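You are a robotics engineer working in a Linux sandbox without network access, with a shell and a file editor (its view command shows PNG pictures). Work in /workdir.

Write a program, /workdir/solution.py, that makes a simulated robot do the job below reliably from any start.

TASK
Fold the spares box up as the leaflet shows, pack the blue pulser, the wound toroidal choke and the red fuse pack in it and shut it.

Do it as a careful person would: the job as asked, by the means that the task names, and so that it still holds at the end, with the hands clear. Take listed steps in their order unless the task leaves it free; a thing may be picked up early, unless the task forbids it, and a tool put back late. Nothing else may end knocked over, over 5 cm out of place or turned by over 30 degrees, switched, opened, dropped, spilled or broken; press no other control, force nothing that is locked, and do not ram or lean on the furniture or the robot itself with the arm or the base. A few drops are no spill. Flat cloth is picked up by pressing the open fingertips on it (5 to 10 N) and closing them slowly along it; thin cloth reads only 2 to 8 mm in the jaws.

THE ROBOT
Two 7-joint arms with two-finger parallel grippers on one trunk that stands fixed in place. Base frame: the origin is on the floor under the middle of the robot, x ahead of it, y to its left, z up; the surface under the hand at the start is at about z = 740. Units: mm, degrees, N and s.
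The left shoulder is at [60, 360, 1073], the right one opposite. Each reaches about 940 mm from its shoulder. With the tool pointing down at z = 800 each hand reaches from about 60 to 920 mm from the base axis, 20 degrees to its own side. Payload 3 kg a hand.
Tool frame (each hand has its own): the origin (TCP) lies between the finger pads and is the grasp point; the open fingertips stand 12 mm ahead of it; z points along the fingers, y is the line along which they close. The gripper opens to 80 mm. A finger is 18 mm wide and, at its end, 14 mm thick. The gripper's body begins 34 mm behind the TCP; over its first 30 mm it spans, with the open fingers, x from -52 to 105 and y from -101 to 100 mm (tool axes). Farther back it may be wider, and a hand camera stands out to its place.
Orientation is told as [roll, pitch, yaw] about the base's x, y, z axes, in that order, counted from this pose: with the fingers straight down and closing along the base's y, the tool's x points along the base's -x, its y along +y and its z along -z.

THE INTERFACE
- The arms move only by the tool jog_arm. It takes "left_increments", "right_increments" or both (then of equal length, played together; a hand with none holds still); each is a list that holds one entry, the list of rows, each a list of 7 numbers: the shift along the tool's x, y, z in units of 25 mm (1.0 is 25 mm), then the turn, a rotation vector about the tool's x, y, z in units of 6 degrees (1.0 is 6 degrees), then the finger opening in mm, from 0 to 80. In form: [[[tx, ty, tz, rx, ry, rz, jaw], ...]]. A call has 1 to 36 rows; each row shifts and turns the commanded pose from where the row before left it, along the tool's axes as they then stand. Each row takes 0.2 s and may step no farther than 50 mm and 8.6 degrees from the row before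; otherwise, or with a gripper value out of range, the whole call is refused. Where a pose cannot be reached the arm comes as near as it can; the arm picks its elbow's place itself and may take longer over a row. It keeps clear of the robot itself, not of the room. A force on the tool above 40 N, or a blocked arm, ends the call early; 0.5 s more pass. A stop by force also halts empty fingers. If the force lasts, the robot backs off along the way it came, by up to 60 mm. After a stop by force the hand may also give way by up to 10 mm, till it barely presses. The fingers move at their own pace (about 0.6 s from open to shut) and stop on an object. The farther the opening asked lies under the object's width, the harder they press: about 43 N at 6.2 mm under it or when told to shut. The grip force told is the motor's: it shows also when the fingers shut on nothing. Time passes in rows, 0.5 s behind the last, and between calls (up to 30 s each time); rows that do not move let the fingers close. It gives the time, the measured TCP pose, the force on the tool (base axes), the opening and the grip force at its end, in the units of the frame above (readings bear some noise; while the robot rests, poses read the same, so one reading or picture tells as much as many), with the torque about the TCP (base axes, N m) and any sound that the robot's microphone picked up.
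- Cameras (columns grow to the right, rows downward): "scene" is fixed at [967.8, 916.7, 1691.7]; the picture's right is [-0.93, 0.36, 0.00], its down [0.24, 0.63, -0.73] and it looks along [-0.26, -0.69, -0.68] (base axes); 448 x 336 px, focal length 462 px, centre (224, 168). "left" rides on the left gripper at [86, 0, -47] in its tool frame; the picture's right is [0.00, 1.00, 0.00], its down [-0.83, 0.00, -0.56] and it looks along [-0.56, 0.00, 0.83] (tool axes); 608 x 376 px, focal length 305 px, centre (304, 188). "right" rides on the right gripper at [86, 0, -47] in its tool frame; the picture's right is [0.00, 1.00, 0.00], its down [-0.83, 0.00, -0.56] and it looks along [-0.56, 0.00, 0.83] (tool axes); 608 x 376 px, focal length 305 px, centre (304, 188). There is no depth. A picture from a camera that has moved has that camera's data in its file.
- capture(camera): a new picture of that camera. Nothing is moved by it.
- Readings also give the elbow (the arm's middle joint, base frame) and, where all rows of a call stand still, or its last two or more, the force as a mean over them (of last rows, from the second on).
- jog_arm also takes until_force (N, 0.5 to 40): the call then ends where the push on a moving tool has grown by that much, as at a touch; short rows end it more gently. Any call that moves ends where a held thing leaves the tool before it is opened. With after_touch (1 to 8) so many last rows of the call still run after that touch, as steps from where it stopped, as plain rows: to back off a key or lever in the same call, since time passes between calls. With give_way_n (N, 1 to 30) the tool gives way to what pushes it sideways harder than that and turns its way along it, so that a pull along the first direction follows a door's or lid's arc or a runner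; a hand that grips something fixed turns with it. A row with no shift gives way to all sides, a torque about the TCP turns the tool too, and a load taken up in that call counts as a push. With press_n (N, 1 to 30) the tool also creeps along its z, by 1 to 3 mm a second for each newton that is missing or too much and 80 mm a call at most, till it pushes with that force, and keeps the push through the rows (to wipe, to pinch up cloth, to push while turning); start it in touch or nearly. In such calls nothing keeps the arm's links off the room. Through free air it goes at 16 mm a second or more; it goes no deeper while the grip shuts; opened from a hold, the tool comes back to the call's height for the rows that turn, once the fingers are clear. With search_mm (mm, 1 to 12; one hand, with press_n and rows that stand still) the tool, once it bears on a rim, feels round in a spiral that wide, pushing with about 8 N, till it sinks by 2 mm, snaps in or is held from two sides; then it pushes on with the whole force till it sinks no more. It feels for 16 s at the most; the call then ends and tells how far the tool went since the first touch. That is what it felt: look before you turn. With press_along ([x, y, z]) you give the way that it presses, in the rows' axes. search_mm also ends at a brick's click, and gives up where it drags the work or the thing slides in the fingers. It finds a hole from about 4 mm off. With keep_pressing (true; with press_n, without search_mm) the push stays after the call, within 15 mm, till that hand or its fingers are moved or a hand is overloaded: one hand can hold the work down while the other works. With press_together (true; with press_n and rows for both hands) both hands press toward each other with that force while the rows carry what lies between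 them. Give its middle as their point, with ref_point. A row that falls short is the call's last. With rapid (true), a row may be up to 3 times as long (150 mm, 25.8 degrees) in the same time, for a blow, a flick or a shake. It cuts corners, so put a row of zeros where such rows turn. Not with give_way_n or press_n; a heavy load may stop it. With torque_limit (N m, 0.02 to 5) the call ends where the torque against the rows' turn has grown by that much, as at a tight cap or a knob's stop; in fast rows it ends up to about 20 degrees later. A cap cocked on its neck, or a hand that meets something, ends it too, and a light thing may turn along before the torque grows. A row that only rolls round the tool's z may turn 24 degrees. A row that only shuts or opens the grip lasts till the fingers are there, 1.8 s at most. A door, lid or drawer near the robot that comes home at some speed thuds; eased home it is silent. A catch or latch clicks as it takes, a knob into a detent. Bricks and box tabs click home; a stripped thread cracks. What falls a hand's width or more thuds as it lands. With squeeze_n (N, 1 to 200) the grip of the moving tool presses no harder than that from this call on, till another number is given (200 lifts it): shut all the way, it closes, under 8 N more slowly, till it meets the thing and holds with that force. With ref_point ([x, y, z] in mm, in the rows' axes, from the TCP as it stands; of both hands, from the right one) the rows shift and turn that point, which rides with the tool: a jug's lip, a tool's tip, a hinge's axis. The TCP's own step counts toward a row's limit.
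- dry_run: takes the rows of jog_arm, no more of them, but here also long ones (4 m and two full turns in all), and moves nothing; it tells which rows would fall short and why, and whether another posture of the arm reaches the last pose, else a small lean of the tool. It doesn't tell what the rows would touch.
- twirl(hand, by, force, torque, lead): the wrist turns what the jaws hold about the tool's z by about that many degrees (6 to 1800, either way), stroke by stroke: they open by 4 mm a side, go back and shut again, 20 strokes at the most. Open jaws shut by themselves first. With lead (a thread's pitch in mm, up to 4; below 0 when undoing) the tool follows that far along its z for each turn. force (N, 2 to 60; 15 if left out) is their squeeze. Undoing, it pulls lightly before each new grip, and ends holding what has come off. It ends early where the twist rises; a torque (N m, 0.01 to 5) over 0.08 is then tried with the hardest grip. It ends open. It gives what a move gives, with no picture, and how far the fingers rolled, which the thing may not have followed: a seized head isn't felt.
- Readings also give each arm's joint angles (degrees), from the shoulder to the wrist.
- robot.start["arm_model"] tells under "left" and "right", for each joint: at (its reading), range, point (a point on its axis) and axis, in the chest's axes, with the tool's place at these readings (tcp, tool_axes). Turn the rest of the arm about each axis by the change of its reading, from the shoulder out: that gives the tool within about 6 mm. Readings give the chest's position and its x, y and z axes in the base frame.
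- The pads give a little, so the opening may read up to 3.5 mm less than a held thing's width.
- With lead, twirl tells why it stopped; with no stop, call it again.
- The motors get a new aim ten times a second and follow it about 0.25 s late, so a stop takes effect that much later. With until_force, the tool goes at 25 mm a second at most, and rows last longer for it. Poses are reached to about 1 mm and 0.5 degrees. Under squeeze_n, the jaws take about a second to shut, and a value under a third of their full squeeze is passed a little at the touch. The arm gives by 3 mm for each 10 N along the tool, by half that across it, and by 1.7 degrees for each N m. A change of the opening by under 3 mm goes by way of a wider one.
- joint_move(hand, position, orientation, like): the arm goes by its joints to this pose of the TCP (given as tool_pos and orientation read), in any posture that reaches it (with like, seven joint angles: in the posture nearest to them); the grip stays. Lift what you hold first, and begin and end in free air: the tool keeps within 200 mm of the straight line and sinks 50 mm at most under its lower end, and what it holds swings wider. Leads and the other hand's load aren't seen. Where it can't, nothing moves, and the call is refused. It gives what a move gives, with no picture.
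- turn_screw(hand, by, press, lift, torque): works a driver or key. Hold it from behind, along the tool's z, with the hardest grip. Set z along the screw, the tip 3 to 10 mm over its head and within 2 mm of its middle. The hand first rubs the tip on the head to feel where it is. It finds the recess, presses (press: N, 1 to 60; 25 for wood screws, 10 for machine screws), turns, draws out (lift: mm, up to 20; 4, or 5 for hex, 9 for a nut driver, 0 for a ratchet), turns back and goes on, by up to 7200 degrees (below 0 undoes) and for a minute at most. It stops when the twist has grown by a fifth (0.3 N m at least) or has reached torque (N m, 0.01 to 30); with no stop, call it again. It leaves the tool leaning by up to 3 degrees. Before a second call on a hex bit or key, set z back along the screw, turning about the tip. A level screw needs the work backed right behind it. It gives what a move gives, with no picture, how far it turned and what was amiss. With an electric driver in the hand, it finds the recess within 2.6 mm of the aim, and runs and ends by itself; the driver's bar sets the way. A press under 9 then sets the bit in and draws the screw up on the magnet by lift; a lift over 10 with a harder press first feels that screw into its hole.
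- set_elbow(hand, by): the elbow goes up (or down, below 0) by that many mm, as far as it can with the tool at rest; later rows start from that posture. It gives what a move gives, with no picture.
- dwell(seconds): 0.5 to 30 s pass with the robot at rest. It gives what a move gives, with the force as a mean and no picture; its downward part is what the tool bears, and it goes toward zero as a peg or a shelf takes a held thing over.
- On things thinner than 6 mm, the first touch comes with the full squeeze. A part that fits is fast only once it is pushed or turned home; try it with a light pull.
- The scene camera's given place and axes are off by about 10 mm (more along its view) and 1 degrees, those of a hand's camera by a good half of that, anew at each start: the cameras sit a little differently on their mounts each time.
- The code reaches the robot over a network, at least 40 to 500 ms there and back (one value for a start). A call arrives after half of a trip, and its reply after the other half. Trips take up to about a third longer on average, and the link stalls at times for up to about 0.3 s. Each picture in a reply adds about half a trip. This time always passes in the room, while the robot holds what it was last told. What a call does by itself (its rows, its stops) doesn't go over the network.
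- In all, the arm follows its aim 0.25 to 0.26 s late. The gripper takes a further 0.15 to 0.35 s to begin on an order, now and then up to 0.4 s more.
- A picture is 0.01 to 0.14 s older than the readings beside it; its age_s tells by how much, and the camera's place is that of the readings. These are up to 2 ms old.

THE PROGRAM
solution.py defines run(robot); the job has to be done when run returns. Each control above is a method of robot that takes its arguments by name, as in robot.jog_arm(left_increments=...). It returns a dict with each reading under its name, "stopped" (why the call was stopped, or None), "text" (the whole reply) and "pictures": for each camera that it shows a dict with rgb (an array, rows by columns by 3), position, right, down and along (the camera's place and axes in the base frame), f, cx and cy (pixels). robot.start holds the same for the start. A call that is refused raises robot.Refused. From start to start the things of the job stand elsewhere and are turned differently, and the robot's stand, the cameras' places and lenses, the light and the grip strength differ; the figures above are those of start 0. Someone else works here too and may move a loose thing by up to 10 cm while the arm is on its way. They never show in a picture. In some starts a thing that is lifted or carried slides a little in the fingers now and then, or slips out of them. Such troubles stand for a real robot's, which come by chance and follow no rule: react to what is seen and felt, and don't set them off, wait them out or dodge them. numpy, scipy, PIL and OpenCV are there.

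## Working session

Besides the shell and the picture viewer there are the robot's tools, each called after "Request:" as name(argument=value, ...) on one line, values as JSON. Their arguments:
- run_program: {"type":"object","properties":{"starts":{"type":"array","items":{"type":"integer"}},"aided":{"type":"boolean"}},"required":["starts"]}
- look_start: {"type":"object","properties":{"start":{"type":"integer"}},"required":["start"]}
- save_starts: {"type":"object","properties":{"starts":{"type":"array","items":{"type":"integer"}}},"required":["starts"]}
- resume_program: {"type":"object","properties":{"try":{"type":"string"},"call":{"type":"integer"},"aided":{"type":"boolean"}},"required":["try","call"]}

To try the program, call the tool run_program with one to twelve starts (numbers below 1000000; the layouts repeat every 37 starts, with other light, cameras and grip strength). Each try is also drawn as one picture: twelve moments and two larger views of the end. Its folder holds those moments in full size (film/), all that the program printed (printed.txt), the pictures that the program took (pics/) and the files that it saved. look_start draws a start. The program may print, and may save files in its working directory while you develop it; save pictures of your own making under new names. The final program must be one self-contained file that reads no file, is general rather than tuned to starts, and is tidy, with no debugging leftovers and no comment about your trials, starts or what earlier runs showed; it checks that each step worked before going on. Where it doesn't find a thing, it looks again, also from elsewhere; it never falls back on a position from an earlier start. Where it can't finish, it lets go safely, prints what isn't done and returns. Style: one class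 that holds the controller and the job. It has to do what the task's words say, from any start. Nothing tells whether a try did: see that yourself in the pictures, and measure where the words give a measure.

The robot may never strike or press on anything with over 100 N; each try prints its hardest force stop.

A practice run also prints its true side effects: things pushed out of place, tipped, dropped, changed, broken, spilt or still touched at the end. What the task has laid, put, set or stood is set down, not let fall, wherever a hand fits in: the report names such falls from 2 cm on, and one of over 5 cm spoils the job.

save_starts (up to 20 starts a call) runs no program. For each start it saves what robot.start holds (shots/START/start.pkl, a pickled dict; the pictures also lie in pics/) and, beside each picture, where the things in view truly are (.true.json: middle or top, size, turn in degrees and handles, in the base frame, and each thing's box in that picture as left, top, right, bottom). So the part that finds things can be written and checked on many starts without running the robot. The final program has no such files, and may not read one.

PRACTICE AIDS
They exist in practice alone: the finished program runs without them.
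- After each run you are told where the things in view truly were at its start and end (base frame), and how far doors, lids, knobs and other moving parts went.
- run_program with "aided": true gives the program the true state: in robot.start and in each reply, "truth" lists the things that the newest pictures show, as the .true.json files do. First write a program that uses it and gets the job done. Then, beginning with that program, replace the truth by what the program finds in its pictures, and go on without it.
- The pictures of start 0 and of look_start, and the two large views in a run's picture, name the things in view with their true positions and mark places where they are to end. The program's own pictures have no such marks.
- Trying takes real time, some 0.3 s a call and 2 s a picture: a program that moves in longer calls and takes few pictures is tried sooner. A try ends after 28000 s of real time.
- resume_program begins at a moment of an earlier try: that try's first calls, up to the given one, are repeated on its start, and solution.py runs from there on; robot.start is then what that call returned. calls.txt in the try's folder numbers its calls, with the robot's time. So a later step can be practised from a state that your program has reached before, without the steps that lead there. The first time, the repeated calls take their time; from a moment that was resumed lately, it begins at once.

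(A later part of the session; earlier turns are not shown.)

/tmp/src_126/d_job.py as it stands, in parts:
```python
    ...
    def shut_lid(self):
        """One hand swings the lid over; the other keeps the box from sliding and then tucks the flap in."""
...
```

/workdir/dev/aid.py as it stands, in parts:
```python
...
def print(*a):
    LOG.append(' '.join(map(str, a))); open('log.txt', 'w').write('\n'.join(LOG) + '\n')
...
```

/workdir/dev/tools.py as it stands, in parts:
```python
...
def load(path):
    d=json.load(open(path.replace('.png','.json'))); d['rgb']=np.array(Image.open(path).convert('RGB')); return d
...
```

```bash
cd /workdir && grep -n 'FL' runs/126_start293/log.txt | sed 's/  */ /g' | cut -c1-200 | head -40; dev/G 126_start293 205 232
```

```text
132:#133 lift_edge t318 A[-16. 310.7 30.7] F[-4 6 2] w0 | FL=43
133:#134 lift_edge t320 A[-15.1 332. 5.7] F[ 0 0 -1] w0 | box=[4 5]1t0 FL=17
134:#135 fold_panel t328 A[-15.6 318.3 42.8] F[0 0 0] w0 | FL=66
193:#194 raise_lid t455 A[-46.9 276.2 20.4] F[ 1 -2 -1] w2 B[ 83.1 -46.5 32.2] F[-3 -1 17] w3 | box=[1 1]-1t0 FL=89
194:#195 raise_lid t463 A[-45.9 89.6 216.4] F[ 0 0 -3] w2 | box=[1 1]0t1 LID=8 FL=19
195:#196 raise_lid t471 A[-46.1 232.4 125.4] F[-2 0 -1] w2 | box=[2 1]0t0 LID=0 FL=92 el=-2
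196:#197 raise_lid t475 A[-46.2 246.7 201.2] F[0 0 0] w60 | box=[3 0]0t0 FL=67 el=0
287:#288 shut_lid t614 A[-25.6 15.9 132.7] F[-1 1 -1] w40 | box=[1 2]0t0 LID=40 FL=-13 el=2
290:#291 shut_lid t620 B[ 29.4 -68.2 66.8] F[ 0 -1 0] w0 | LID=70 FL=-46
291:#292 shut_lid t622 A[-23.9 -18.9 82.4] F[-1 4 10] w40 B[ 27.6 -70.2 60.2] F[ 1 -5 -4] w0 | LID=78 FL=-60
292:#293 shut_lid t623 A[-25.1 -17.4 91.5] F[-1 1 1] w40 | box=[ 1 -3]1t0 LID=73 FL=-44
293:#294 shut_lid t625 B[ 27.8 -63.1 64.3] F[ 0 -3 0] w0 | box=[ 2 -2]1t0 FL=-50
294:#295 shut_lid t627 A[-24.6 -18.5 86.4] F[-3 5 16] w40 B[ 28.1 -64.9 57.4] F[ 2 -9 -7] w0 | LID=76 FL=-58
295:#296 shut_lid t628 A[-25.8 -16.8 91.6] F[1 2 1] w40 | box=[ 1 -2]1t0 LID=73 FL=-50
296:#297 shut_lid t630 B[ 28. -57.5 63.8] F[-1 -8 1] w0 | box=[2 1]1t0 FL=-52 el=4
297:#298 shut_lid t632 A[-24.1 -17. 87. ] F[-8 11 19] w40 B[ 28.9 -60.4 55.9] F[ 6 -12 -10] w0 | box=[3 2]1t0 LID=76 FL=-59
298:#299 shut_lid t633 A[-24.8 -16.8 93. ] F[0 6 3] w40 | box=[2 3]1t0 LID=73 FL=-54
299:#300 shut_lid t635 A[-23.8 -24.3 73.5] F[-2 2 5] w40 B[ 27. -74.8 58.4] F[ 0 -3 -3] w0 | box=[3 3]1t0 LID=81 FL=-65
300:#301 shut_lid t636 B[ 28. -105.9 61.8] F[0 0 0] w0 | FL=-13
301:#302 shut_lid t642 A[-25.2 130.7 147.2] F[ 0 -1 0] w40 | box=[2 4]1t0 BW=85 LID=73 FL=-7 el=0
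303:#304 travel t645 B[ 25.3 -67.3 127.5] F[ 0 -1 0] w0 | LB=88 BW=76 LID=58 FL=-4
305:#308 fit // q0.77 err[-0.2 -3.5 -0.4] LID59/50 FL95/-3
320:#322 fit // q0.65 err[20.3 30.2 3.1] BW80/61 FL12/-3
322:#326 fit // q0.74 err[-1.7 -1.1 0.3] FL101/-3
331:#333 shut_lid t716 A[-26.7 -17.9 93. ] F[-2 -1 2] w40 B[ 26.2 -126.2 66.7] F[-1 0 -1] w0 | box=[ 5 -23]2t0 LB=90 BW=84 LID=69 LW=96 RW=97 FL=-21
332:#334 shut_lid t718 B[ 25.9 -70.6 66.3] F[-1 -3 0] w0 | box=[ 6 -20]2t0 FL=-125 el=4
333:#335 shut_lid t720 A[-24.9 -18.9 87.2] F[-7 8 19] w40 B[ 26.7 -74.2 59.2] F[ 3 -8 -7] w0 | LID=72 FL=-127
334:#336 shut_lid t721 A[-25.6 -18. 90.4] F[1 0 1] w40 | box=[ 6 -16]1t0 FL=-123
336:#338 shut_lid t725 A[-25.3 -18.1 84.8] F[-3 9 12] w40 B[ 26. -68.3 60. ] F[ 2 -11 -5] w0 | box=[ 8 -11]-0t0 LID=75 FL=-119
337:#339 shut_lid t726 A[-26.7 -17.1 90.6] F[0 0 0] w40 | box=[ 8 -8]-1t0 FL=-117
338:#340 shut_lid t729 B[ 26.4 -59.1 66.1] F[-1 -3 1] w0 | box=[ 9 -4]-2t0 FL=-115
339:#341 shut_lid t731 A[-25.9 -18.6 84.6] F[-2 8 13] w40 B[ 26.2 -62.1 57.8] F[ 2 -9 -7] w0 | box=[ 9 -4]-1t0 BW=86 LID=77 FL=-118
340:#342 shut_lid t732 A[-27.6 -17.7 89.6] F[ 0 -1 0] w40 | box=[9 0]-2t0 FL=-116
341:#343 shut_lid t733 A[-26.8 -24.8 72. ] F[0 0 0] w40 B[ 26.3 -78.1 60.3] F[0 0 0] w0 | BW=88 LID=83 FL=-71
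343:#345 shut_lid t740 A[-25.6 128.3 145.9] F[1 0 1] w40 | box=[9 1]-2t0 BW=51 LID=56 FL=-66 el=0
347:#351 fit // q0.78 err[-2.3 -2.1 0.3] LW106/96 FL104/-67
#205 travel t487 A[-232. 256. 200.3] F[1 1 -1] w60 | 
#206 travel t488 A[-306.7 260.5 230.7] F[0 0 0] w60 | 
#207 travel t489 A[-319.7 287.6 299.4] F[-1 0 1] w60 | 
#208 travel t490 A[-349.5 341.3 300.4] F[0 -1 0] w60 |
#209 travel t492 B[89.5 -32. 259.6] F[0 0 0] w66 | 
#210 joint_move right [-6. 1. 29. 133. 27. 27. -62.]
#211 travel t494 B[106. 4.8 259.1] F[1 0 1] w66 | 
#212 joint_move right [18. 8. 5. 122. 15. 35. -72.]
#213 travel t498 B[158.7 118.4 151.1] F[0 -1 0] w66 | 
#214 travel t500 B[159.1 118. 80.2] F[0 0 0] w66 | 
#215 part pulser True [0.9 -2.3 0.2] least0.6
#216 travel t501 B[161.7 121.1 78.9] F[-1 -1 1] w66 | 
#217 pick t502 B[159.3 119.8 34.2] F[0 -1 0] w66 | 
#218 pick t504 B[159.4 120.8 2.4] F[0 0 1] w66 | 
#219 pick t506 B[159.4 120.4 1.9] F[0 0 -1] w46 | 
#220 travel t508 B[158.9 119.1 80.2] F[0 -1 -1] w46 | 
#221 travel t509 B[124.8 83.3 82.5] F[0 -1 -1] w46 | 
#222 travel t510 B[92.4 47.7 83.1] F[0 0 -2] w46 | 
#223 travel t512 B[21.9 -25.1 80.7] F[0 0 -1] w46 | 
#224 travel t513 B[22.5 -25.2 82.4] F[0 0 -1] w46 | 
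#225 travel t515 B[22.7 -24.9 82.5] F[-1 0 -1] w46 |
#226 travel t516 B[21.6 -25.2 38.6] F[0 0 0] w46 | 
#227 travel t517 B[21.8 -26.1 14.7] F[0 1 0] w46 | 
#228 transfer t519 B[22.6 -25.5 5.6] F[0 0 0] w46 | 
#229 transfer t522 B[22.9 -23.1 75.3] F[1 1 1] w56 | 
#230 part pulser True [-2.2 -3.6 -0.3] least0.6
#231 rise t524 B[22.8 -27.1 199.7] F[-1 0 1] w56 | 
```

```bash
cd /workdir && cat dev/aid.py | head -90; grep -n 'BW=' runs/126_start293/log.txt | sed 's/  */ /g' | cut -c1-170 | head -5; dev/V 126_start293 1 3 283 284 285 286 287 288; ls runs/126_start293 runs/126_start293/pics | tail -50 | tr '\n' ' '
```

```text
LOG = []
def print(*a):
    LOG.append(' '.join(map(str, a))); open('log.txt', 'w').write('\n'.join(LOG) + '\n')
import pickle, sys, traceback
np.set_printoptions(precision=1, suppress=True, linewidth=200)
SHORT = {'left side': 'LS', 'right side': 'RS', 'left front ear': 'LF', 'right front ear': 'RF', 'left back ear': 'LB', 'right back ear': 'RB', 'front wall': 'FW', 'wall top': 'WT', 'inner wall': 'IW', 'back wall': 'BW', 'lid': 'LID', 'left wing': 'LW', 'right wing': 'RW', 'flap': 'FL'}
class Spy:
    def __init__(s, robot): s.r = robot; s.start = robot.start; s.Refused = robot.Refused; s.n = 0; s.T = {}; s.note(robot.start); s.pics = []
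    def note(s, res):
        s.T.update({t['name'].replace('spares box ', '').replace('lid ', ''): t for t in res.get('truth', [])})
    def __getattr__(s, k):
        def f(**kw):
            try: res = getattr(s.r, k)(**kw)
            except s.Refused as e: print('refused', k, kw.get('hand'), np.round(kw.get('like', 0)), e); raise
            s.n += 1; s.note(res)
            if k in ('joint_move', 'set_elbow'):
                extra = [l[:150] for l in res['text'].split('\n') if not l.startswith(('time_s', 'left', 'right', 'chest', 'stops so', 'hardest'))]
                print(f"#{s.n} {k} {kw['hand']} {np.round(res[kw['hand'] + '_joint angles'])}", *('// ' + e for e in extra))
            if k == 'capture': s.pics.append((s.n, kw['camera']))
            return res
        return f
class Logged(BoxPacker):
    def __init__(s, robot):
        super().__init__(Spy(robot)); s.seen = {}; s.tipped = False; s.records = []
    def true_angles(s):
        sw = lambda k: k if s.mirror > 0 else k.replace('left', '#').replace('right', 'left').replace('#', 'right')
        return {k: s.robot.T[sw(k)]['now'] for k in SHORT if sw(k) in s.robot.T}
    def true_pose(s):
        T = s.robot.T; b = T.get('spares box')
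        if not b: return None
        C = vec(*b['centre'][:2], TABLE); y = rotation((0, 0, b['yaw']))[:, 1]
        return C - y * WALL_Y * (1 - cos(b['tilt'])), b['yaw'], b['tilt']
    def state(s):
        now = {}; p = s.true_pose()
        if p: now['box'] = f"{(s.box_axes.T @ (p[0] - s.origin))[:2].round().astype(int)}{wrap(p[1] - s.yaw):.0f}t{p[2]:.0f}"
        now.update({SHORT[k]: f"{v:.0f}".replace('-0', '0') for k, v in s.true_angles().items()})
        for h, sg in zip(HANDS, (1, -1)):
            u = s.reading[h + '_tool_pos'] - SHOULDER[h]; n = unit(np.cross((0, 0, sg), u)); now['e' + h[0]] = str(round((s.reading[h + '_elbow'] - SHOULDER[h]) @ n / 20))
            now['flip' + h[0]] = str(9 * int(abs(s.reading[h + '_joint angles'][2]) > 80))
        ch = {k: v for k, v in now.items() if (v != s.seen.get(k) if k == 'box' else abs(float(v) - float(s.seen.get(k, 0))) > 1)}
        s.seen.update(ch); return ' '.join(f'{k}={v}' for k, v in ch.items())
    def jog(s, tracks, **o):
        moved = [h for h in tracks if abs(np.array(tracks[h]) - s.aim[h]).max() > 1e-6] or list(tracks)
        text = super().jog(tracks, **o); L = s.reading; tracks = moved
        st = [f.name for f in traceback.extract_stack() if f.name not in ('jog', 'move', 'go', '<lambda>', '<genexpr>')]
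        extra = [l[:32] if 'passed its limit' in l else l[:200] for l in text.split('\n') if not l.startswith(('time_s', 'left_', 'right_', 'chest', 'left joints', 'right joints', 'stops so', 'hardest press'))]
        t = f"#{s.robot.n} {st[-1]} t{L['time_s']:.0f}"
        for h in tracks: t += f" {'A' if h == s.lid_hand else 'B'}{s.place(h)[:3]} F{s.force(h).round().astype(int)} w{L[h + '_width']:.0f}"
        print(t, '|', s.state(), *('// ' + e for e in extra)); s.dump()
        if 'blocked' in text or 'out of reach' in text: print(*(f"{h} q{np.round(L[h + '_joint angles'])} e{np.round(L[h + '_elbow'])}" for h in HANDS))
        return text
    def dump(s):
        keep = {k: v for k, v in s.__dict__.items() if k not in ('robot', 'reading', 'records', 'seen', 'views', 'jog', 'go')}
        s.records.append(pickle.dumps(dict(n=s.robot.n, state=keep, T=s.robot.T, pics=list(s.robot.pics), true=s.true_angles(), meas={h: s.measured(h) for h in HANDS}, q={h: s.reading[h + '_joint angles'] for h in HANDS})))
        pickle.dump(s.records, open('records.pkl', 'wb'))
    def errs(s):
        p = s.true_pose(); tr = s.true_angles()
        return f"err{vec(*(s.origin - p[0])[:2], wrap(s.yaw - p[1]))} " + ' '.join(f'{SHORT[k]}{s.angle[k]:.0f}/{v:.0f}' for k, v in tr.items() if abs(s.angle[k] - v) > (16 if 'front ear' in k and v > 88 else 8) and k not in FRONT[1:]) + (f" slope{s.front_slope():.0f}/{sum(tr.get(k, 0) for k in FRONT):.0f}" if abs(s.front_slope() - sum(tr.get(k, 0) for k in FRONT) - 4) > 13 else '')
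    def fit_box(s, views, expected, *a):
        q = super().fit_box(views, expected, *a); e = s.errs(); bad = q < .7 or '/' in e or np.linalg.norm(s.origin - s.true_pose()[0]) > 3
        print(f"#{s.robot.n} fit {'// ' * bool(bad)}q{q:.2f} {e}"); s.dump(); return q
    def find_part(s, part, views, least):
        f = super().find_part(part, views, least)
        if f or least < .8:
            t = s.robot.T[part]; c, y, z = s.parts.get(part, (vec(0, 0, 0), 0, ())); e = vec(*(c - t['centre'])[:2], wrap(4 * (y - t['yaw'])) / 4)
            print(f"#{s.robot.n} part {'// ' * bool(not f or abs(e[:2]).max() > 6 or abs(e[2]) > 12 or tuple(z) != PARTS[part])}{part.split()[-1]} {f} {e} {z if tuple(z) != PARTS[part] else ''} least{least}")
        return f
    def find_all(s):
        super().find_all(); print('yaw', round(s.yaw), s.origin, s.lid_hand, s.mirror, s.errs()); s.dump()
    def survey(s, e): super().survey(e); s.dump()
    def locate(s, *a): super().locate(*a); s.dump()
class Aided(Logged):
    def survey(s, panels=()):
        for h in HANDS + ('scene',) * (s.free_z > 150): s.robot.capture(camera=h)
        s.origin, s.yaw, _ = s.true_pose(); s.angle.update(s.true_angles()); s.true_parts(); s.dump()
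    def true_parts(s):
        T = s.robot.T; s.parts = {k: (vec(*T[k]['centre'][:2], TABLE), T[k]['yaw'], PARTS[k]) for k in PARTS if k in T}; s.leaflet = None
        if 'leaflet' in T: s.leaflet = (LEAFLET - (0, 96.5, 0)) @ rotation((0, 0, T['leaflet']['yaw'])).T + (*T['leaflet']['centre'][:2], TABLE)
    def locate(s, part, hand):
        s.robot.capture(camera=hand); s.true_parts(); s.dump()
    def find_all(s):
        s.origin, s.yaw, _ = s.true_pose(); s.first_origin = s.origin
        s.share_work()
        print('yaw', s.yaw, s.origin, s.lid_hand, s.mirror); s.dump()
        s.look_over(); s.free_z = 130.; s.true_parts(); s.dump()
    def look(s, h): s.robot.capture(camera=h)
202:#203 travel t484 A[-49.4 248. 200.1] F[0 0 0] w60 | box=[2 1]-0t0 BW=29
285:#286 shut_lid t607 A[-27.1 278.4 68.1] F[0 1 0] w40 B[ 28.5 -107.4 71.2] F[ 0 -1 0] w0 | BW=27 el=0
288:#289 shut_lid t616 B[ 29.4 -125.6 66.6] F[0 0 0] w0 | box=[1 1]1t0 BW=90
301:#302 shut_lid t642 A[-25.2 130.7 147.2] F[ 0 -1 0] w40 | box=[2 4]1t0 BW=85 LID=73 FL=-7 el=0
303:#304 travel t645 B[ 25.3 -67.3 127.5] F[ 0 -1 0] w0 | LB=88 BW=76 LID=58 FL=-4
274_right.json 274_right.png 275_scene.json 275_scene.png 279_right.json 279_right.png 283_right.json 283_right.png 293_right.json 293_right.png 295_left.json 295_left.png 296_right.json 296_right.png 297_scene.json 297_scene.png 304_right.json 304_right.png 322_right.json 322_right.png 324_left.json 324_left.png 325_right.json 325_right.png 326_scene.json 326_scene.png 350_left.json 350_left.png 351_right.json 351_right.png 352_scene.json 352_scene.png 364_left.json 364_left.png 365_right.json 365_right.png 366_scene.json 366_scene.png 367_scene.json 367_scene.png 369_left.json 369_left.png 370_right.json 370_right.png 394_left.json 394_left.png 395_right.json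 395_right.png 396_scene.json 396_scene.png Traceback (most recent call last):
  File "/workdir/dev/V", line 8, in <module>
    f=glob.glob(f'{run}/pics/{int(n):03d}_*.png')[0]; im=Image.open(f).convert('RGB')
      ~~~~~~~~~~~~~~~~~~~~~~~~~~~~~~~~~~~~~~~~~~~^^^
IndexError: list index out of range
```

```bash
cd /workdir && dev/V 126_start293 1 3 295 296 297 324 325 326; python3 - <<'P'
import pickle,numpy as np
R=[pickle.loads(r) for r in pickle.load(open('/workdir/runs/126_start293/records.pkl','rb'))]
r=[r for r in R if r['n']<=285][-1]
print({k:round(v) for k,v in r['state']['angle'].items()}); print({k:round(v) for k,v in r['true'].items()})
P
for d in runs/126_* runs/118_*; do echo $d; grep -m3 shut_lid $d/log.txt | sed 's/  */ /g' | sed -n '1p;3p' | cut -c1-150; done
```

```text
{'floor': 0, 'front wall': 90, 'wall top': 82, 'inner wall': 97, 'back wall': 27, 'lid': 3, 'flap': 66, 'left side': 90, 'right side': 89, 'left front ear': 81, 'right front ear': 81, 'left back ear': 89, 'right back ear': 89, 'left wing': 100, 'right wing': 98}
{'left side': 89, 'right side': 90, 'left front ear': 90, 'right front ear': 90, 'left back ear': 89, 'right back ear': 89, 'front wall': 89, 'wall top': 85, 'inner wall': 94, 'back wall': 28, 'lid': 0, 'left wing': 99, 'right wing': 99, 'flap': 67}
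runs/126_start277
#248 shut_lid t548 A[-26.9 296.4 39.9] F[ 0 0 -1] w40 B[ 26.9 -108.7 71.9] F[ 1 0 -1] w0 | er=-1
#250 shut_lid t554 A[-28.1 15.3 134.4] F[0 1 0] w40 | box=[-1 0]1t2 BW=90 LID=38 el=2
runs/126_start281
#366 shut_lid t802 A[-26.7 274.9 69.7] F[-1 0 0] w40 B[ 25.4 -108.5 72.2] F[ 0 -1 0] w0 | BW=28
#368 shut_lid t809 A[-28. 16.6 133.6] F[1 2 0] w40 | box=[-1 -1]2t0 BW=90 LID=38 el=2
runs/126_start282
#258 shut_lid t559 A[-26.5 278.9 68.4] F[0 1 0] w40 B[ 26.8 -108. 72. ] F[1 0 1] w0 | el=0
#260 shut_lid t566 A[-24.9 15.7 134.7] F[0 3 0] w40 | box=[ 0 -1]1t0 LB=90 BW=90 LID=38 el=2
runs/126_start283
#253 shut_lid t648 A[-27.4 277.3 69.5] F[0 0 0] w40 B[ 25.4 -109. 72.4] F[-1 0 1] w0 | BW=28
#255 shut_lid t655 A[-29.2 14. 134.7] F[0 2 0] w40 | box=[-1 -2]0t1 BW=90 LID=39
runs/126_start285
#266 shut_lid t587 A[-25.6 276. 73.7] F[0 0 1] w40 B[ 26.8 -109.7 72.1] F[0 0 0] w0 | er=-1
#268 shut_lid t594 A[-24.9 15.8 135. ] F[0 1 0] w40 | box=[ 0 -2]1t1 LB=90 BW=90 LID=38 el=2
runs/126_start287
#295 shut_lid t712 A[-24.6 277.8 70.4] F[1 1 0] w40 B[ 26.2 -108.9 71.9] F[0 0 0] w0 | 
#297 shut_lid t719 A[-26.8 15.7 133.3] F[0 1 0] w40 | box=[-1 -3]1t1 BW=90 LID=38 el=3
runs/126_start288
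#288 shut_lid t690 A[-26.7 283.5 68.3] F[-1 0 1] w40 B[ 24. -109.1 73.1] F[-1 -1 -1] w0 | er=2
#290 shut_lid t698 A[-26. 15.5 135.6] F[1 1 0] w40 | box=[ 2 -3]1t0 LID=38
runs/126_start289
runs/126_start290
#267 shut_lid t672 A[-25.3 279. 70.5] F[ 0 0 -1] w40 B[ 25.7 -108.4 71.8] F[ 0 -1 0] w0 | 
#269 shut_lid t680 A[-26.6 17. 134.1] F[-1 2 0] w40 | box=[ 1 -2]1t0 LB=90 BW=90 LID=38 el=2
runs/126_start291
#289 shut_lid t675 A[-25.7 286.8 55.5] F[0 0 0] w40 B[ 26. -109.5 70.7] F[-1 0 0] w0 | BW=17
#292 shut_lid t685 A[-26.2 14.7 136.1] F[0 2 0] w40 | box=[-1 -2]1t0 BW=90 LID=38
runs/126_start292
#268 shut_lid t674 A[-25.2 277.2 71. ] F[ 0 -1 1] w40 B[ 25.9 -111.1 72.2] F[0 0 0] w0 | 
#270 shut_lid t681 A[-25.6 15.7 134.1] F[ 0 1 -1] w40 | box=[-2 -3]1t1 LB=90 BW=90 LID=38
runs/126_start293
#286 shut_lid t607 A[-27.1 278.4 68.1] F[0 1 0] w40 B[ 28.5 -107.4 71.2] F[ 0 -1 0] w0 | BW=27 el=0
#288 shut_lid t614 A[-25.6 15.9 132.7] F[-1 1 -1] w40 | box=[1 2]0t0 LID=40 FL=-13 el=2
runs/118_start274
#241 shut_lid t543 A[-24.6 284.4 62. ] F[0 0 0] w40 B[ 26.2 -109. 72.1] F[ 0 -1 -1] w0 | 
#243 shut_lid t550 A[-26.6 15.4 133.7] F[0 1 1] w40 | box=[-1 -2]-1t0 IW=94 BW=90 LID=39 er=2
runs/118_start275
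#264 shut_lid t669 A[-26.6 276.9 72.2] F[-1 -1 0] w40 B[ 25.7 -110.2 71.4] F[0 0 0] w0 | BW=28
#266 shut_lid t676 A[-25.7 15.1 133.7] F[1 2 0] w40 | box=[-1 -2]1t1 LB=90 BW=90 LID=38
runs/118_start278
#295 shut_lid t727 A[-25.9 286.4 57.1] F[ 0 0 -1] w40 B[ 25.8 -109.3 71.1] F[ 0 -1 0] w0 | BW=24 el=2 er=-13 flipr=9
#298 shut_lid t741 A[-26.3 16.7 135. ] F[1 2 0] w40 | box=[ 0 -3]0t0 BW=90 LID=37
runs/118_start279
#289 shut_lid t640 A[-25.5 281.6 63.7] F[0 0 0] w40 B[ 25.5 -108.3 73.2] F[ 1 -1 0] w0 | BW=26
#291 shut_lid t646 A[-26.4 15.3 134.4] F[-1 2 0] w40 | box=[ 0 -1]-1t1 BW=90 LID=39
runs/118_start280
#275 shut_lid t586 A[-26.1 275.4 69.8] F[ 0 -2 1] w40 B[ 26.5 -108.3 72.9] F[0 0 0] w0 | BW=28
#278 shut_lid t594 A[-26.3 16.2 134. ] F[0 1 0] w40 | box=[ 0 -1]1t1 LB=90 BW=90 LID=38
runs/118_start300
#276 shut_lid t593 A[-24.7 275.2 70.9] F[ 1 -1 0] w40 B[ 25.8 -107.6 72.3] F[ 0 -1 0] w0 | BW=28 er=-12 flipr=9
#279 shut_lid t604 A[-26.3 14.7 134.2] F[-1 2 0] w40 | box=[-2 -2]2t0 LB=90 BW=90 LID=39 FL=63
runs/118_start303
#277 shut_lid t588 A[-28.1 284.8 56.9] F[0 1 0] w40 B[ 25.1 -108.4 72.4] F[1 0 0] w0 | 
#279 shut_lid t595 A[-26.2 15.1 134. ] F[0 1 0] w40 | box=[-1 -3]-1t0 LB=90 BW=90 LID=38 er=4
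runs/118_start306
#265 shut_lid t563 A[-26.8 278.8 68. ] F[ 0 -1 0] w40 B[ 26.3 -108.4 72.9] F[-1 0 0] w0 | er=-6
#268 shut_lid t572 A[-26.3 15.8 134.7] F[0 2 0] w40 | box=[-1 -1]2t0 BW=90 LID=38
```

View /workdir/pics/a.png

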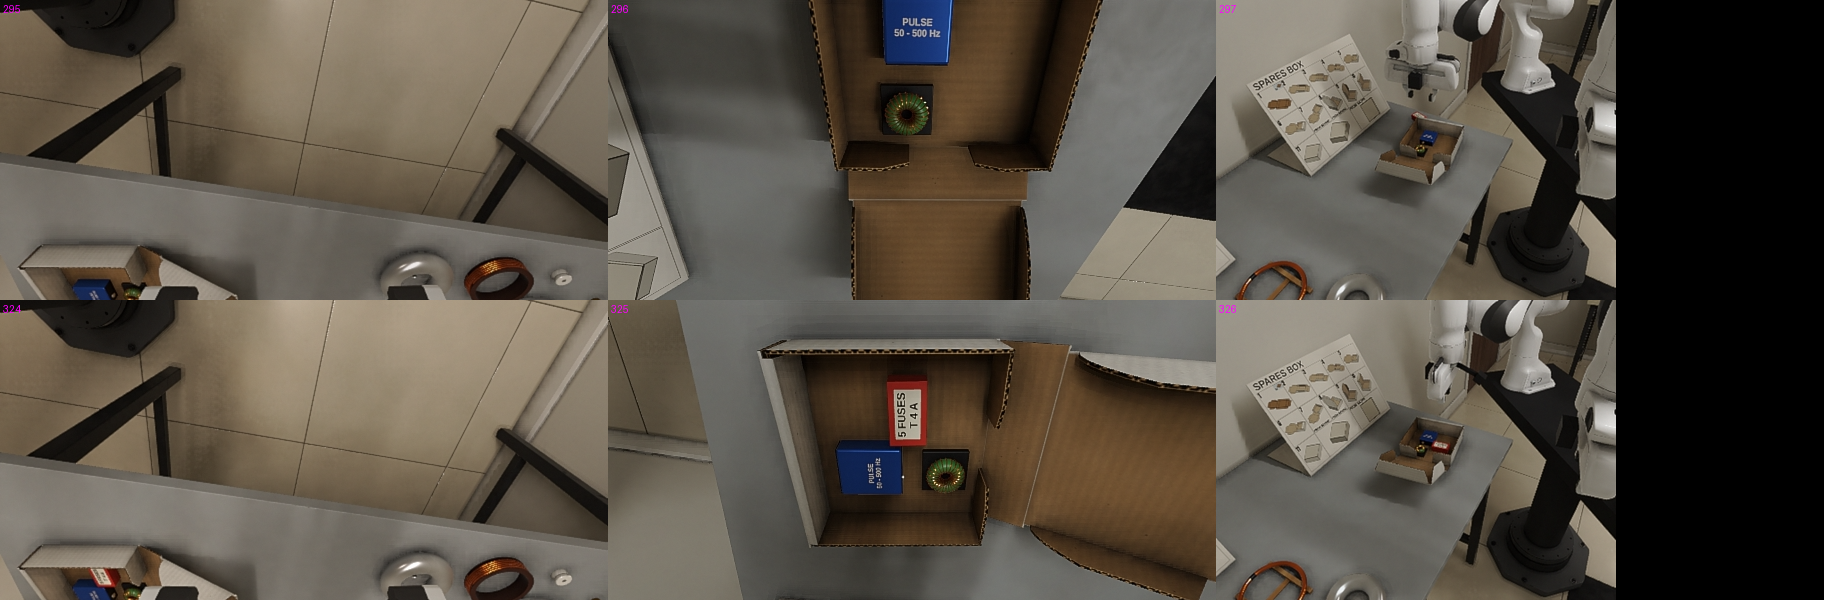

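```bash
cd /workdir && cat > /tmp/st.txt <<'P'
og = s.go
        def go(h, *w, **o):
            if len(w) == 21:
                for i in range(0, 21, 2):
                    og(h, *w[i:i+2])
                    if i < 12: s.robot.capture(camera='scene')
                raise RuntimeError('end')
            return og(h, *w, **o)
        s.go = go; s.shut_lid()
P
dev/mk "$(cat /tmp/st.txt)" Logged 126_start293 283
```

```text
(no output)
```

Request:
resume_program(try="126_start293", call=283, aided=true)

```text
start 293: the program ran to its end; ended at 620 s after 21 calls; force stops 1, the hardest at 40 N; side effects: kitbox front is still touched; kitbox lid is still touched; picture: runs/127_start293/film.png
truly, at the start (base frame, mm): spares box middle [578.0, 49.0, 741.0], turned -32.0 degrees; blue pulser middle [728.0, -38.0, 750.0], turned -127.0 degrees; spares box inside top [578.0, 51.0, 743.0], turned -32.0 degrees; wound toroidal choke middle [803.0, 18.0, 750.0], turned 108.0 degrees; red fuse pack middle [538.0, -208.0, 750.0], turned -62.0 degrees; spares box left back ear middle [544.0, 192.0, 741.0], turned to 0.0 degrees (shut 90.0, open 0.0); spares box left lid wing middle [607.0, 273.0, 741.0], turned to 0.0 degrees (shut 90.0, open 0.0); spares box back wall middle [633.0, 136.0, 741.0], turned to -0.0 degrees (shut 90.0, open 0.0); spares box lid middle [686.0, 219.0, 741.0], turned to 0.0 degrees (shut 90.0, open 0.0); spares box left side middle [488.0, 106.0, 741.0], turned to 0.0 degrees (shut 90.0, open 0.0); spares box lid flap middle [736.0, 298.0, 741.0], turned to 0.0 degrees (shut 90.0, open 0.0); spares box right back ear middle [722.0, 79.0, 741.0], turned to 0.0 degrees (shut 90.0, open 0.0); spares box right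 lid wing middle [768.0, 171.0, 741.0], turned to 0.0 degrees (shut 90.0, open 0.0); leaflet middle [841.0, -227.0, 873.0], turned -135.0 degrees; spares box left front ear middle [432.0, 17.0, 741.0], turned to -0.0 degrees (shut 90.0, open 0.0); spares box right side middle [667.0, -7.0, 741.0], turned to 0.0 degrees (shut 90.0, open 0.0)
truly, at the end (base frame, mm): spares box middle [534.0, -50.0, 742.0], turned -35.0 degrees; blue pulser middle [538.0, -80.0, 754.0], turned 145.0 degrees; spares box inside top [535.0, -48.0, 744.0], turned -35.0 degrees; wound toroidal choke middle [582.0, -30.0, 754.0], turned 145.0 degrees; spares box front wall middle [489.0, -115.0, 766.0], turned to 89.4 degrees (shut 90.0, open 0.0); spares box wall top middle [490.0, -113.0, 790.0], turned to 84.5 degrees (shut 90.0, open 0.0); spares box inner wall middle [493.0, -109.0, 767.0], turned to 94.6 degrees (shut 90.0, open 0.0); spares box right front ear middle [534.0, -142.0, 765.0], turned to 89.6 degrees (shut 90.0, open 0.0); spares box lid middle [551.0, -25.0, 847.0], turned to 39.5 degrees (shut 90.0, open 0.0); spares box lid flap middle [513.0, -80.0, 898.0], turned to 66.4 degrees (shut 90.0, open 0.0); spares box left lid wing middle [481.0, 4.0, 838.0], turned to 98.6 degrees (shut 90.0, open 0.0); spares box right side middle [601.0, -96.0, 766.0], turned to 90.1 degrees (shut 90.0, open 0.0); spares box right lid wing middle [603.0, -80.0, 838.0], turned to 98.6 degrees (shut 90.0, open 0.0); spares box left side middle [466.0, -3.0, 766.0], turned to 89.0 degrees (shut 90.0, open 0.0); spares box left back ear middle [532.0, 43.0, 767.0], turned to 90.1 degrees (shut 90.0, open 0.0); spares box back wall middle [579.0, 15.0, 767.0], turned to 90.5 degrees (shut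 90.0, open 0.0)
truly, parts that move: spares box left back ear turns from 90 (shut) to 0 (open) degrees: 0 at the start, -43.1 to 96.1 on the way, 90.1 at the end; spares box left lid wing turns from 90 (shut) to 0 (open) degrees: 0 at the start, -0.1 to 172 on the way, 98.6 at the end; spares box back wall turns from 90 (shut) to 0 (open) degrees: -0 at the start, -0.6 to 90.5 on the way, 90.5 at the end; spares box lid turns from 90 (shut) to 0 (open) degrees: 0 at the start, -0.3 to 39.5 on the way, 39.5 at the end; spares box left side turns from 90 (shut) to 0 (open) degrees: 0 at the start, 0 to 150.6 on the way, 89 at the end; spares box lid flap turns from 90 (shut) to 0 (open) degrees: 0 at the start, 0 to 92.2 on the way, 66.4 at the end; spares box right back ear turns from 90 (shut) to 0 (open) degrees: 0 at the start, -31.3 to 98.9 on the way, 88.9 at the end; spares box right lid wing turns from 90 (shut) to 0 (open) degrees: 0 at the start, 0 to 171.9 on the way, 98.6 at the end
```

```bash
cd /workdir && dev/G 127 283 330; ls runs/127*/pics
```

```text
#284 joint_move right [37. 12. 0. 122. 0. 46. 72.]
#285 station t604 A[-25.9 282.2 200.5] F[0 -1 0] w40 B[27. -106.9 197.4] F[1 1 0] w0 | box=[2 1]0t0 LS=89 RS=90 LF=90 RF=90 LB=89 RB=89 FW=89 WT=85 IW=94 BW=28 LW=99 RW=9
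#286 shut_lid t606 A[-27.4 279. 68.3] F[-1 0 0] w40 B[28.6 -108.7 71.8] F[0 1 -1] w0 | 
#287 shut_lid t608 B[27.9 -88.8 26.1] F[0 -1 0] w0 | 
#288 shut_lid t609 A[-26.8 251.5 80.5] F[0 0 0] w40 | 
#290 shut_lid t610 A[-26.1 229. 107.7] F[-1 0 1] w40 | BW=41 LID=2
#292 shut_lid t611 A[-24.3 202.9 132.1] F[0 0 0] w40 | BW=50
#294 shut_lid t612 A[-25.4 174.5 147.1] F[-1 0 0] w40 | BW=58 LID=5
#296 shut_lid t613 A[-24.9 142. 153.1] F[-1 0 0] w40 | BW=67
#298 shut_lid t615 A[-27.7 113.3 156.4] F[0 1 0] w40 | BW=76 LID=7
#300 shut_lid t616 A[-26.3 85.5 155.3] F[-1 0 -1] w40 | BW=86
#301 shut_lid t617 A[-24.8 62.8 154.3] F[0 1 1] w40 | BW=90 LID=13
#302 shut_lid t618 A[-25.5 42.9 148.4] F[0 2 -1] w40 | box=[1 1]0t0 LID=24
#303 shut_lid t619 A[-25.4 24.1 139.6] F[0 1 0] w40 | box=[1 1]0t1 LID=34
#304 shut_lid t620 A[-25.8 15.5 133.8] F[-1 2 0] w40 | LID=40
Traceback (most recent call last):
 File "solution.py", line 1471, in run
 s.go = go; s.shut_lid()
 ~~~~~~~~~~^^
 File "solution.py", line 1333, in shut_lid
 self.go(pusher, *(on_lid(a) for a in np.linspace(rest - 3, 130, 21)))
 ~~~~~~~^^^^^^^^^^^^^^^^^^^^^^^^^^^^^^^^^^^^^^^^^^^^^^^^^^^^^^^^^^^^^^
 File "solution.py", line 1469, in go
 raise RuntimeError('end')
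RuntimeError: end

328_scene.json
328_scene.png
334_scene.json
334_scene.png
336_scene.json
336_scene.png
338_scene.json
338_scene.png
340_scene.json
340_scene.png
342_scene.json
342_scene.png
344_scene.json
344_scene.png
```

```bash
cd /workdir && dev/mk "[s.robot.capture(camera=c) for c in CAMERAS]" Logged 126_start293 288
```

```text
(no output)
```

Request:
resume_program(try="126_start293", call=288, aided=true)

```text
start 293: the program ran to its end; ended at 614 s after 3 calls; force stops 0; side effects: kitbox front is still touched; kitbox lid is still touched; picture: runs/128_start293/film.png
truly, at the start (base frame, mm): spares box middle [578.0, 49.0, 741.0], turned -32.0 degrees; blue pulser middle [728.0, -38.0, 750.0], turned -127.0 degrees; spares box inside top [578.0, 51.0, 743.0], turned -32.0 degrees; wound toroidal choke middle [803.0, 18.0, 750.0], turned 108.0 degrees; red fuse pack middle [538.0, -208.0, 750.0], turned -62.0 degrees; spares box left back ear middle [544.0, 192.0, 741.0], turned to 0.0 degrees (shut 90.0, open 0.0); spares box left lid wing middle [607.0, 273.0, 741.0], turned to 0.0 degrees (shut 90.0, open 0.0); spares box back wall middle [633.0, 136.0, 741.0], turned to -0.0 degrees (shut 90.0, open 0.0); spares box lid middle [686.0, 219.0, 741.0], turned to 0.0 degrees (shut 90.0, open 0.0); spares box left side middle [488.0, 106.0, 741.0], turned to 0.0 degrees (shut 90.0, open 0.0); spares box lid flap middle [736.0, 298.0, 741.0], turned to 0.0 degrees (shut 90.0, open 0.0); spares box right back ear middle [722.0, 79.0, 741.0], turned to 0.0 degrees (shut 90.0, open 0.0); spares box right lid wing middle [768.0, 171.0, 741.0], turned to 0.0 degrees (shut 90.0, open 0.0); leaflet middle [841.0, -227.0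, 873.0], turned -135.0 degrees; spares box left front ear middle [432.0, 17.0, 741.0], turned to -0.0 degrees (shut 90.0, open 0.0); spares box right side middle [667.0, -7.0, 741.0], turned to 0.0 degrees (shut 90.0, open 0.0)
truly, at the end (base frame, mm): spares box middle [535.0, -49.0, 741.0], turned -35.0 degrees; spares box front wall middle [490.0, -115.0, 766.0], turned to 89.4 degrees (shut 90.0, open 0.0); spares box inner wall middle [494.0, -109.0, 767.0], turned to 94.8 degrees (shut 90.0, open 0.0); spares box lid middle [552.0, -24.0, 846.0], turned to 40.1 degrees (shut 90.0, open 0.0); spares box left lid wing middle [482.0, 5.0, 836.0], turned to 98.6 degrees (shut 90.0, open 0.0); spares box right lid wing middle [604.0, -80.0, 836.0], turned to 98.6 degrees (shut 90.0, open 0.0); spares box left side middle [467.0, -3.0, 766.0], turned to 89.1 degrees (shut 90.0, open 0.0); spares box back wall middle [579.0, 16.0, 766.0], turned to 90.5 degrees (shut 90.0, open 0.0); leaflet middle [841.0, -227.0, 873.0], turned -135.0 degrees
truly, parts that move: spares box left back ear turns from 90 (shut) to 0 (open) degrees: 0 at the start, 0 to 90.1 on the way, 90.1 at the end; spares box left lid wing turns from 90 (shut) to 0 (open) degrees: 0 at the start, 0 to 98.6 on the way, 98.6 at the end; spares box back wall turns from 90 (shut) to 0 (open) degrees: -0 at the start, -0 to 90.5 on the way, 90.5 at the end; spares box lid turns from 90 (shut) to 0 (open) degrees: 0 at the start, -0.4 to 40.1 on the way, 40.1 at the end; spares box left side turns from 90 (shut) to 0 (open) degrees: 0 at the start, 0 to 89.1 on the way, 89.1 at the end; spares box lid flap turns from 90 (shut) to 0 (open) degrees: 0 at the start, -13.2 to 66.6 on the way, -12.6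 at the end; spares box right back ear turns from 90 (shut) to 0 (open) degrees: 0 at the start, 0 to 88.9 on the way, 88.9 at the end; spares box right lid wing turns from 90 (shut) to 0 (open) degrees: 0 at the start, 0 to 98.6 on the way, 98.6 at the end
```

```bash
cd /workdir && ls runs/128*/pics runs/128*/film; python3 - <<'P'
from PIL import Image
import glob
fs=sorted(glob.glob('/workdir/runs/128*/pics/*.png'))[-3:]
ims=[Image.open(f).convert('RGB') for f in fs]
ims[2]=ims[2].crop((150,40,300,200)).resize((600,640),Image.LANCZOS)
S=Image.new('RGB',(1210,760)); S.paste(ims[0],(0,0)); S.paste(ims[1],(0,380)); S.paste(ims[2],(610,0)); S.save('/workdir/pics/a.png')
P
```

```text
runs/128_start293/film:
00_596s.png
01_596s.png
02_596s.png
03_614s.png
04_614s.png
05_614s.png
06_614s.png
07_614s.png
08_614s.png
09_614s.png
10_614s.png
11_614s.png

runs/128_start293/pics:
336_left.json
336_left.png
337_right.json
337_right.png
338_scene.json
338_scene.png
```

View /workdir/pics/a.png

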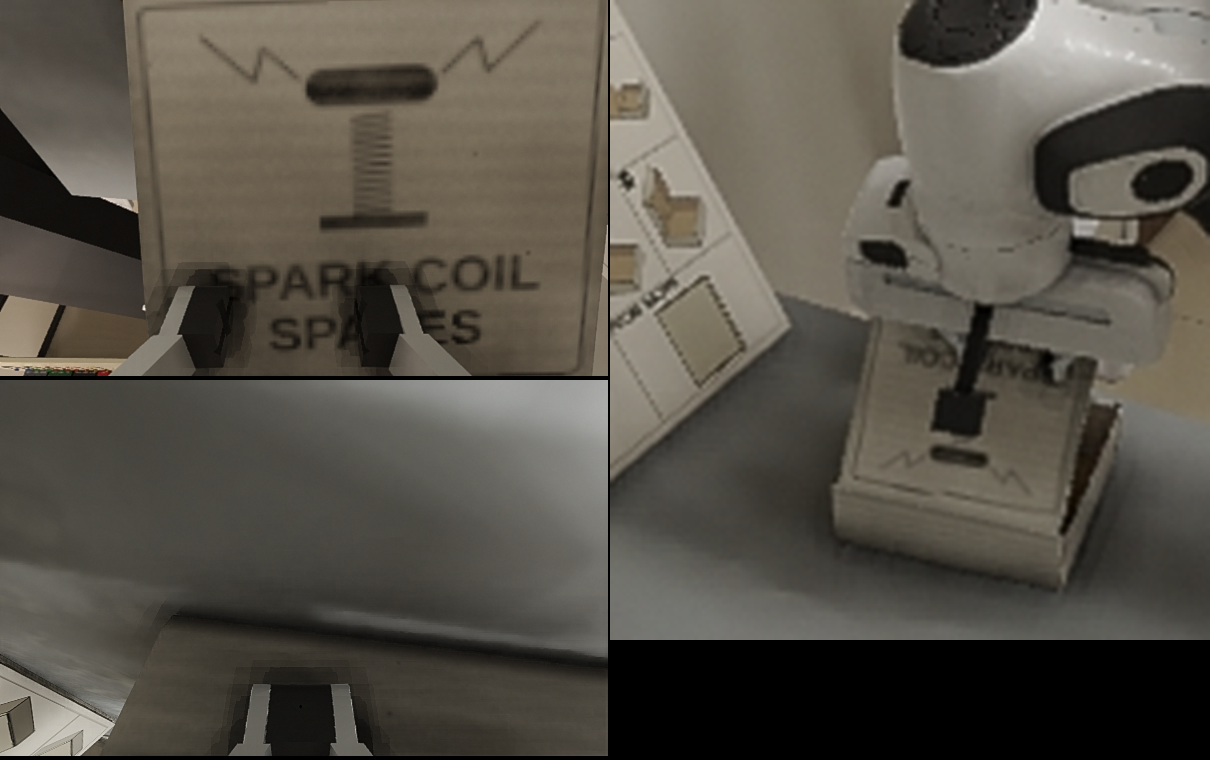

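```bash
cd /workdir && cat > /tmp/st.txt <<'P'
og = s.go; om = s.move
        s.station = lambda *a: None; s.untwist = lambda *a: None; s.move = lambda *a, **k: None
        def go(h, *w, **o):
            if len(w) == 21:
                s.move = om; og(h, *w)
                raise RuntimeError('end')
        s.go = go; s.shut_lid()
P
dev/mk "$(cat /tmp/st.txt)" Logged 126_start293 287
```

```text
(no output)
```

Request:
resume_program(try="126_start293", call=287, aided=true)

```text
start 293: the program ran to its end; ended at 614 s after 1 calls; force stops 0; side effects: kitbox front is still touched; kitbox lid is still touched; picture: runs/129_start293/film.png
truly, at the start (base frame, mm): spares box middle [578.0, 49.0, 741.0], turned -32.0 degrees; blue pulser middle [728.0, -38.0, 750.0], turned -127.0 degrees; spares box inside top [578.0, 51.0, 743.0], turned -32.0 degrees; wound toroidal choke middle [803.0, 18.0, 750.0], turned 108.0 degrees; red fuse pack middle [538.0, -208.0, 750.0], turned -62.0 degrees; spares box left back ear middle [544.0, 192.0, 741.0], turned to 0.0 degrees (shut 90.0, open 0.0); spares box left lid wing middle [607.0, 273.0, 741.0], turned to 0.0 degrees (shut 90.0, open 0.0); spares box back wall middle [633.0, 136.0, 741.0], turned to -0.0 degrees (shut 90.0, open 0.0); spares box lid middle [686.0, 219.0, 741.0], turned to 0.0 degrees (shut 90.0, open 0.0); spares box left side middle [488.0, 106.0, 741.0], turned to 0.0 degrees (shut 90.0, open 0.0); spares box lid flap middle [736.0, 298.0, 741.0], turned to 0.0 degrees (shut 90.0, open 0.0); spares box right back ear middle [722.0, 79.0, 741.0], turned to 0.0 degrees (shut 90.0, open 0.0); spares box right lid wing middle [768.0, 171.0, 741.0], turned to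 0.0 degrees (shut 90.0, open 0.0); leaflet middle [841.0, -227.0, 873.0], turned -135.0 degrees; spares box left front ear middle [432.0, 17.0, 741.0], turned to -0.0 degrees (shut 90.0, open 0.0); spares box right side middle [667.0, -7.0, 741.0], turned to 0.0 degrees (shut 90.0, open 0.0)
truly, at the end (base frame, mm): spares box middle [535.0, -49.0, 742.0], turned -34.0 degrees; blue pulser middle [538.0, -80.0, 754.0], turned 145.0 degrees; spares box inside top [536.0, -48.0, 743.0], turned -34.0 degrees; wound toroidal choke middle [583.0, -29.0, 753.0], turned 145.0 degrees; red fuse pack middle [514.0, -23.0, 753.0], turned 146.0 degrees; spares box front wall middle [490.0, -115.0, 766.0], turned to 89.4 degrees (shut 90.0, open 0.0); spares box wall top middle [492.0, -112.0, 790.0], turned to 84.4 degrees (shut 90.0, open 0.0); spares box inner wall middle [494.0, -109.0, 766.0], turned to 94.7 degrees (shut 90.0, open 0.0); spares box lid middle [552.0, -24.0, 846.0], turned to 40.0 degrees (shut 90.0, open 0.0); spares box lid flap middle [520.0, -71.0, 919.0], turned to -13.0 degrees (shut 90.0, open 0.0); spares box left lid wing middle [482.0, 5.0, 836.0], turned to 98.6 degrees (shut 90.0, open 0.0); spares box right side middle [602.0, -95.0, 766.0], turned to 90.1 degrees (shut 90.0, open 0.0); spares box right lid wing middle [604.0, -79.0, 836.0], turned to 98.6 degrees (shut 90.0, open 0.0); spares box left side middle [467.0, -3.0, 766.0], turned to 89.1 degrees (shut 90.0, open 0.0); spares box left back ear middle [532.0, 44.0, 766.0], turned to 90.1 degrees (shut 90.0, open 0.0); spares box back wall middle [579.0, 16.0, 766.0], turned to 90.5 degrees (shut 90.0, open 0.0)
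truly, parts that move: spares box left back ear turns from 90 (shut) to 0 (open) degrees: 0 at the start, 0 to 90.1 on the way, 90.1 at the end; spares box left lid wing turns from 90 (shut) to 0 (open) degrees: 0 at the start, 0 to 98.6 on the way, 98.6 at the end; spares box back wall turns from 90 (shut) to 0 (open) degrees: -0 at the start, -0 to 90.5 on the way, 90.5 at the end; spares box lid turns from 90 (shut) to 0 (open) degrees: 0 at the start, -0.4 to 40 on the way, 40 at the end; spares box left side turns from 90 (shut) to 0 (open) degrees: 0 at the start, 0 to 89.1 on the way, 89.1 at the end; spares box lid flap turns from 90 (shut) to 0 (open) degrees: 0 at the start, -13.2 to 66.6 on the way, -13 at the end; spares box right back ear turns from 90 (shut) to 0 (open) degrees: 0 at the start, 0 to 88.9 on the way, 88.9 at the end; spares box right lid wing turns from 90 (shut) to 0 (open) degrees: 0 at the start, 0 to 98.6 on the way, 98.6 at the end
```

```bash
cd /workdir && dev/G 129 283 330 | head -3; ls runs/129*/film
```

```text
#288 shut_lid t614 A[-25.8 16.3 132.9] F[0 1 0] w40 | box=[1 2]1t0 LS=89 RS=90 LF=90 RF=90 LB=90 RB=89 FW=89 WT=84 IW=95 BW=27 LID=40 LW=99 RW=99 FL=-13
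 ~~~~~~^^
 File "solution.py", line 1426, in dump
00_596s.png
01_596s.png
02_596s.png
03_596s.png
04_596s.png
05_596s.png
06_614s.png
07_614s.png
08_614s.png
09_614s.png
10_614s.png
11_614s.png
```

```bash
cd /workdir && cat > /tmp/st.txt <<'P'
og = s.go; om = s.move; s.dump = lambda: None
        s.station = lambda *a: None; s.untwist = lambda *a: None; s.move = lambda *a, **k: None
        def go(h, *w, **o):
            if len(w) == 21:
                s.move = om; og(h, *w[:5]); s.robot.capture(camera='scene'); s.robot.capture(camera='left'); s.robot.capture(camera='scene'); og(h, *w[5:9]); og(h, *w[9:13]); og(h, *w[13:])
                raise RuntimeError('end')
        s.go = go; s.shut_lid()
P
dev/mk "$(cat /tmp/st.txt)" Logged 126_start293 287
```

```text
(no output)
```

Request:
resume_program(try="126_start293", call=287, aided=true)

```text
start 293: the program ran to its end; ended at 616 s after 7 calls; force stops 0; side effects: kitbox front is still touched; kitbox lid is still touched; picture: runs/130_start293/film.png
truly, at the start (base frame, mm): spares box middle [578.0, 49.0, 741.0], turned -32.0 degrees; blue pulser middle [728.0, -38.0, 750.0], turned -127.0 degrees; spares box inside top [578.0, 51.0, 743.0], turned -32.0 degrees; wound toroidal choke middle [803.0, 18.0, 750.0], turned 108.0 degrees; red fuse pack middle [538.0, -208.0, 750.0], turned -62.0 degrees; spares box left back ear middle [544.0, 192.0, 741.0], turned to 0.0 degrees (shut 90.0, open 0.0); spares box left lid wing middle [607.0, 273.0, 741.0], turned to 0.0 degrees (shut 90.0, open 0.0); spares box back wall middle [633.0, 136.0, 741.0], turned to -0.0 degrees (shut 90.0, open 0.0); spares box lid middle [686.0, 219.0, 741.0], turned to 0.0 degrees (shut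 90.0, open 0.0); spares box left side middle [488.0, 106.0, 741.0], turned to 0.0 degrees (shut 90.0, open 0.0); spares box lid flap middle [736.0, 298.0, 741.0], turned to 0.0 degrees (shut 90.0, open 0.0); spares box right back ear middle [722.0, 79.0, 741.0], turned to 0.0 degrees (shut 90.0, open 0.0); spares box right lid wing middle [768.0, 171.0, 741.0], turned to 0.0 degrees (shut 90.0, open 0.0); leaflet middle [841.0, -227.0, 873.0], turned -135.0 degrees; spares box left front ear middle [432.0, 17.0, 741.0], turned to -0.0 degrees (shut 90.0, open 0.0); spares box right side middle [667.0, -7.0, 741.0], turned to 0.0 degrees (shut 90.0, open 0.0)
truly, at the end (base frame, mm): spares box middle [535.0, -49.0, 742.0], turned -35.0 degrees; spares box front wall middle [490.0, -114.0, 766.0], turned to 89.4 degrees (shut 90.0, open 0.0); spares box inner wall middle [494.0, -109.0, 766.0], turned to 94.7 degrees (shut 90.0, open 0.0); spares box lid middle [552.0, -24.0, 847.0], turned to 39.1 degrees (shut 90.0, open 0.0); spares box left lid wing middle [482.0, 6.0, 838.0], turned to 98.6 degrees (shut 90.0, open 0.0); spares box right lid wing middle [605.0, -79.0, 838.0], turned to 98.6 degrees (shut 90.0, open 0.0); spares box left side middle [467.0, -3.0, 766.0], turned to 89.1 degrees (shut 90.0, open 0.0); spares box back wall middle [580.0, 16.0, 766.0], turned to 90.5 degrees (shut 90.0, open 0.0); leaflet middle [841.0, -227.0, 873.0], turned -135.0 degrees
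truly, parts that move: spares box left back ear turns from 90 (shut) to 0 (open) degrees: 0 at the start, 0 to 90.1 on the way, 90.1 at the end; spares box left lid wing turns from 90 (shut) to 0 (open) degrees: 0 at the start, 0 to 98.6 on the way, 98.6 at the end; spares box back wall turns from 90 (shut) to 0 (open) degrees: -0 at the start, -0 to 90.5 on the way, 90.5 at the end; spares box lid turns from 90 (shut) to 0 (open) degrees: 0 at the start, -0.4 to 39.1 on the way, 39.1 at the end; spares box left side turns from 90 (shut) to 0 (open) degrees: 0 at the start, 0 to 89.1 on the way, 89.1 at the end; spares box lid flap turns from 90 (shut) to 0 (open) degrees: 0 at the start, 0 to 66.6 on the way, 50 at the end; spares box right back ear turns from 90 (shut) to 0 (open) degrees: 0 at the start, 0 to 88.9 on the way, 88.9 at the end; spares box right lid wing turns from 90 (shut) to 0 (open) degrees: 0 at the start, 0 to 98.6 on the way, 98.6 at the end
```

```bash
cd /workdir && dev/G 130 283 330 | head -5
```

```text
#288 shut_lid t611 A[-24.9 216.3 119.4] F[0 0 0] w40 | box=[2 3]0t0 LS=89 RS=90 LF=90 RF=90 LB=89 RB=89 FW=89 WT=84 IW=95 BW=46 LID=2 LW=99 RW=99 FL=50
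#292 shut_lid t612 A[-25.3 155.3 152.6] F[0 2 3] w40 | box=[2 1]0t0 BW=64 LID=5
#293 shut_lid t614 A[-23.1 101.2 156.] F[0 1 0] w40 | BW=82
#294 shut_lid t616 A[-23.8 16.4 136.] F[-1 2 -1] w40 | box=[1 2]0t0 BW=90 LID=39
Traceback (most recent call last):
```

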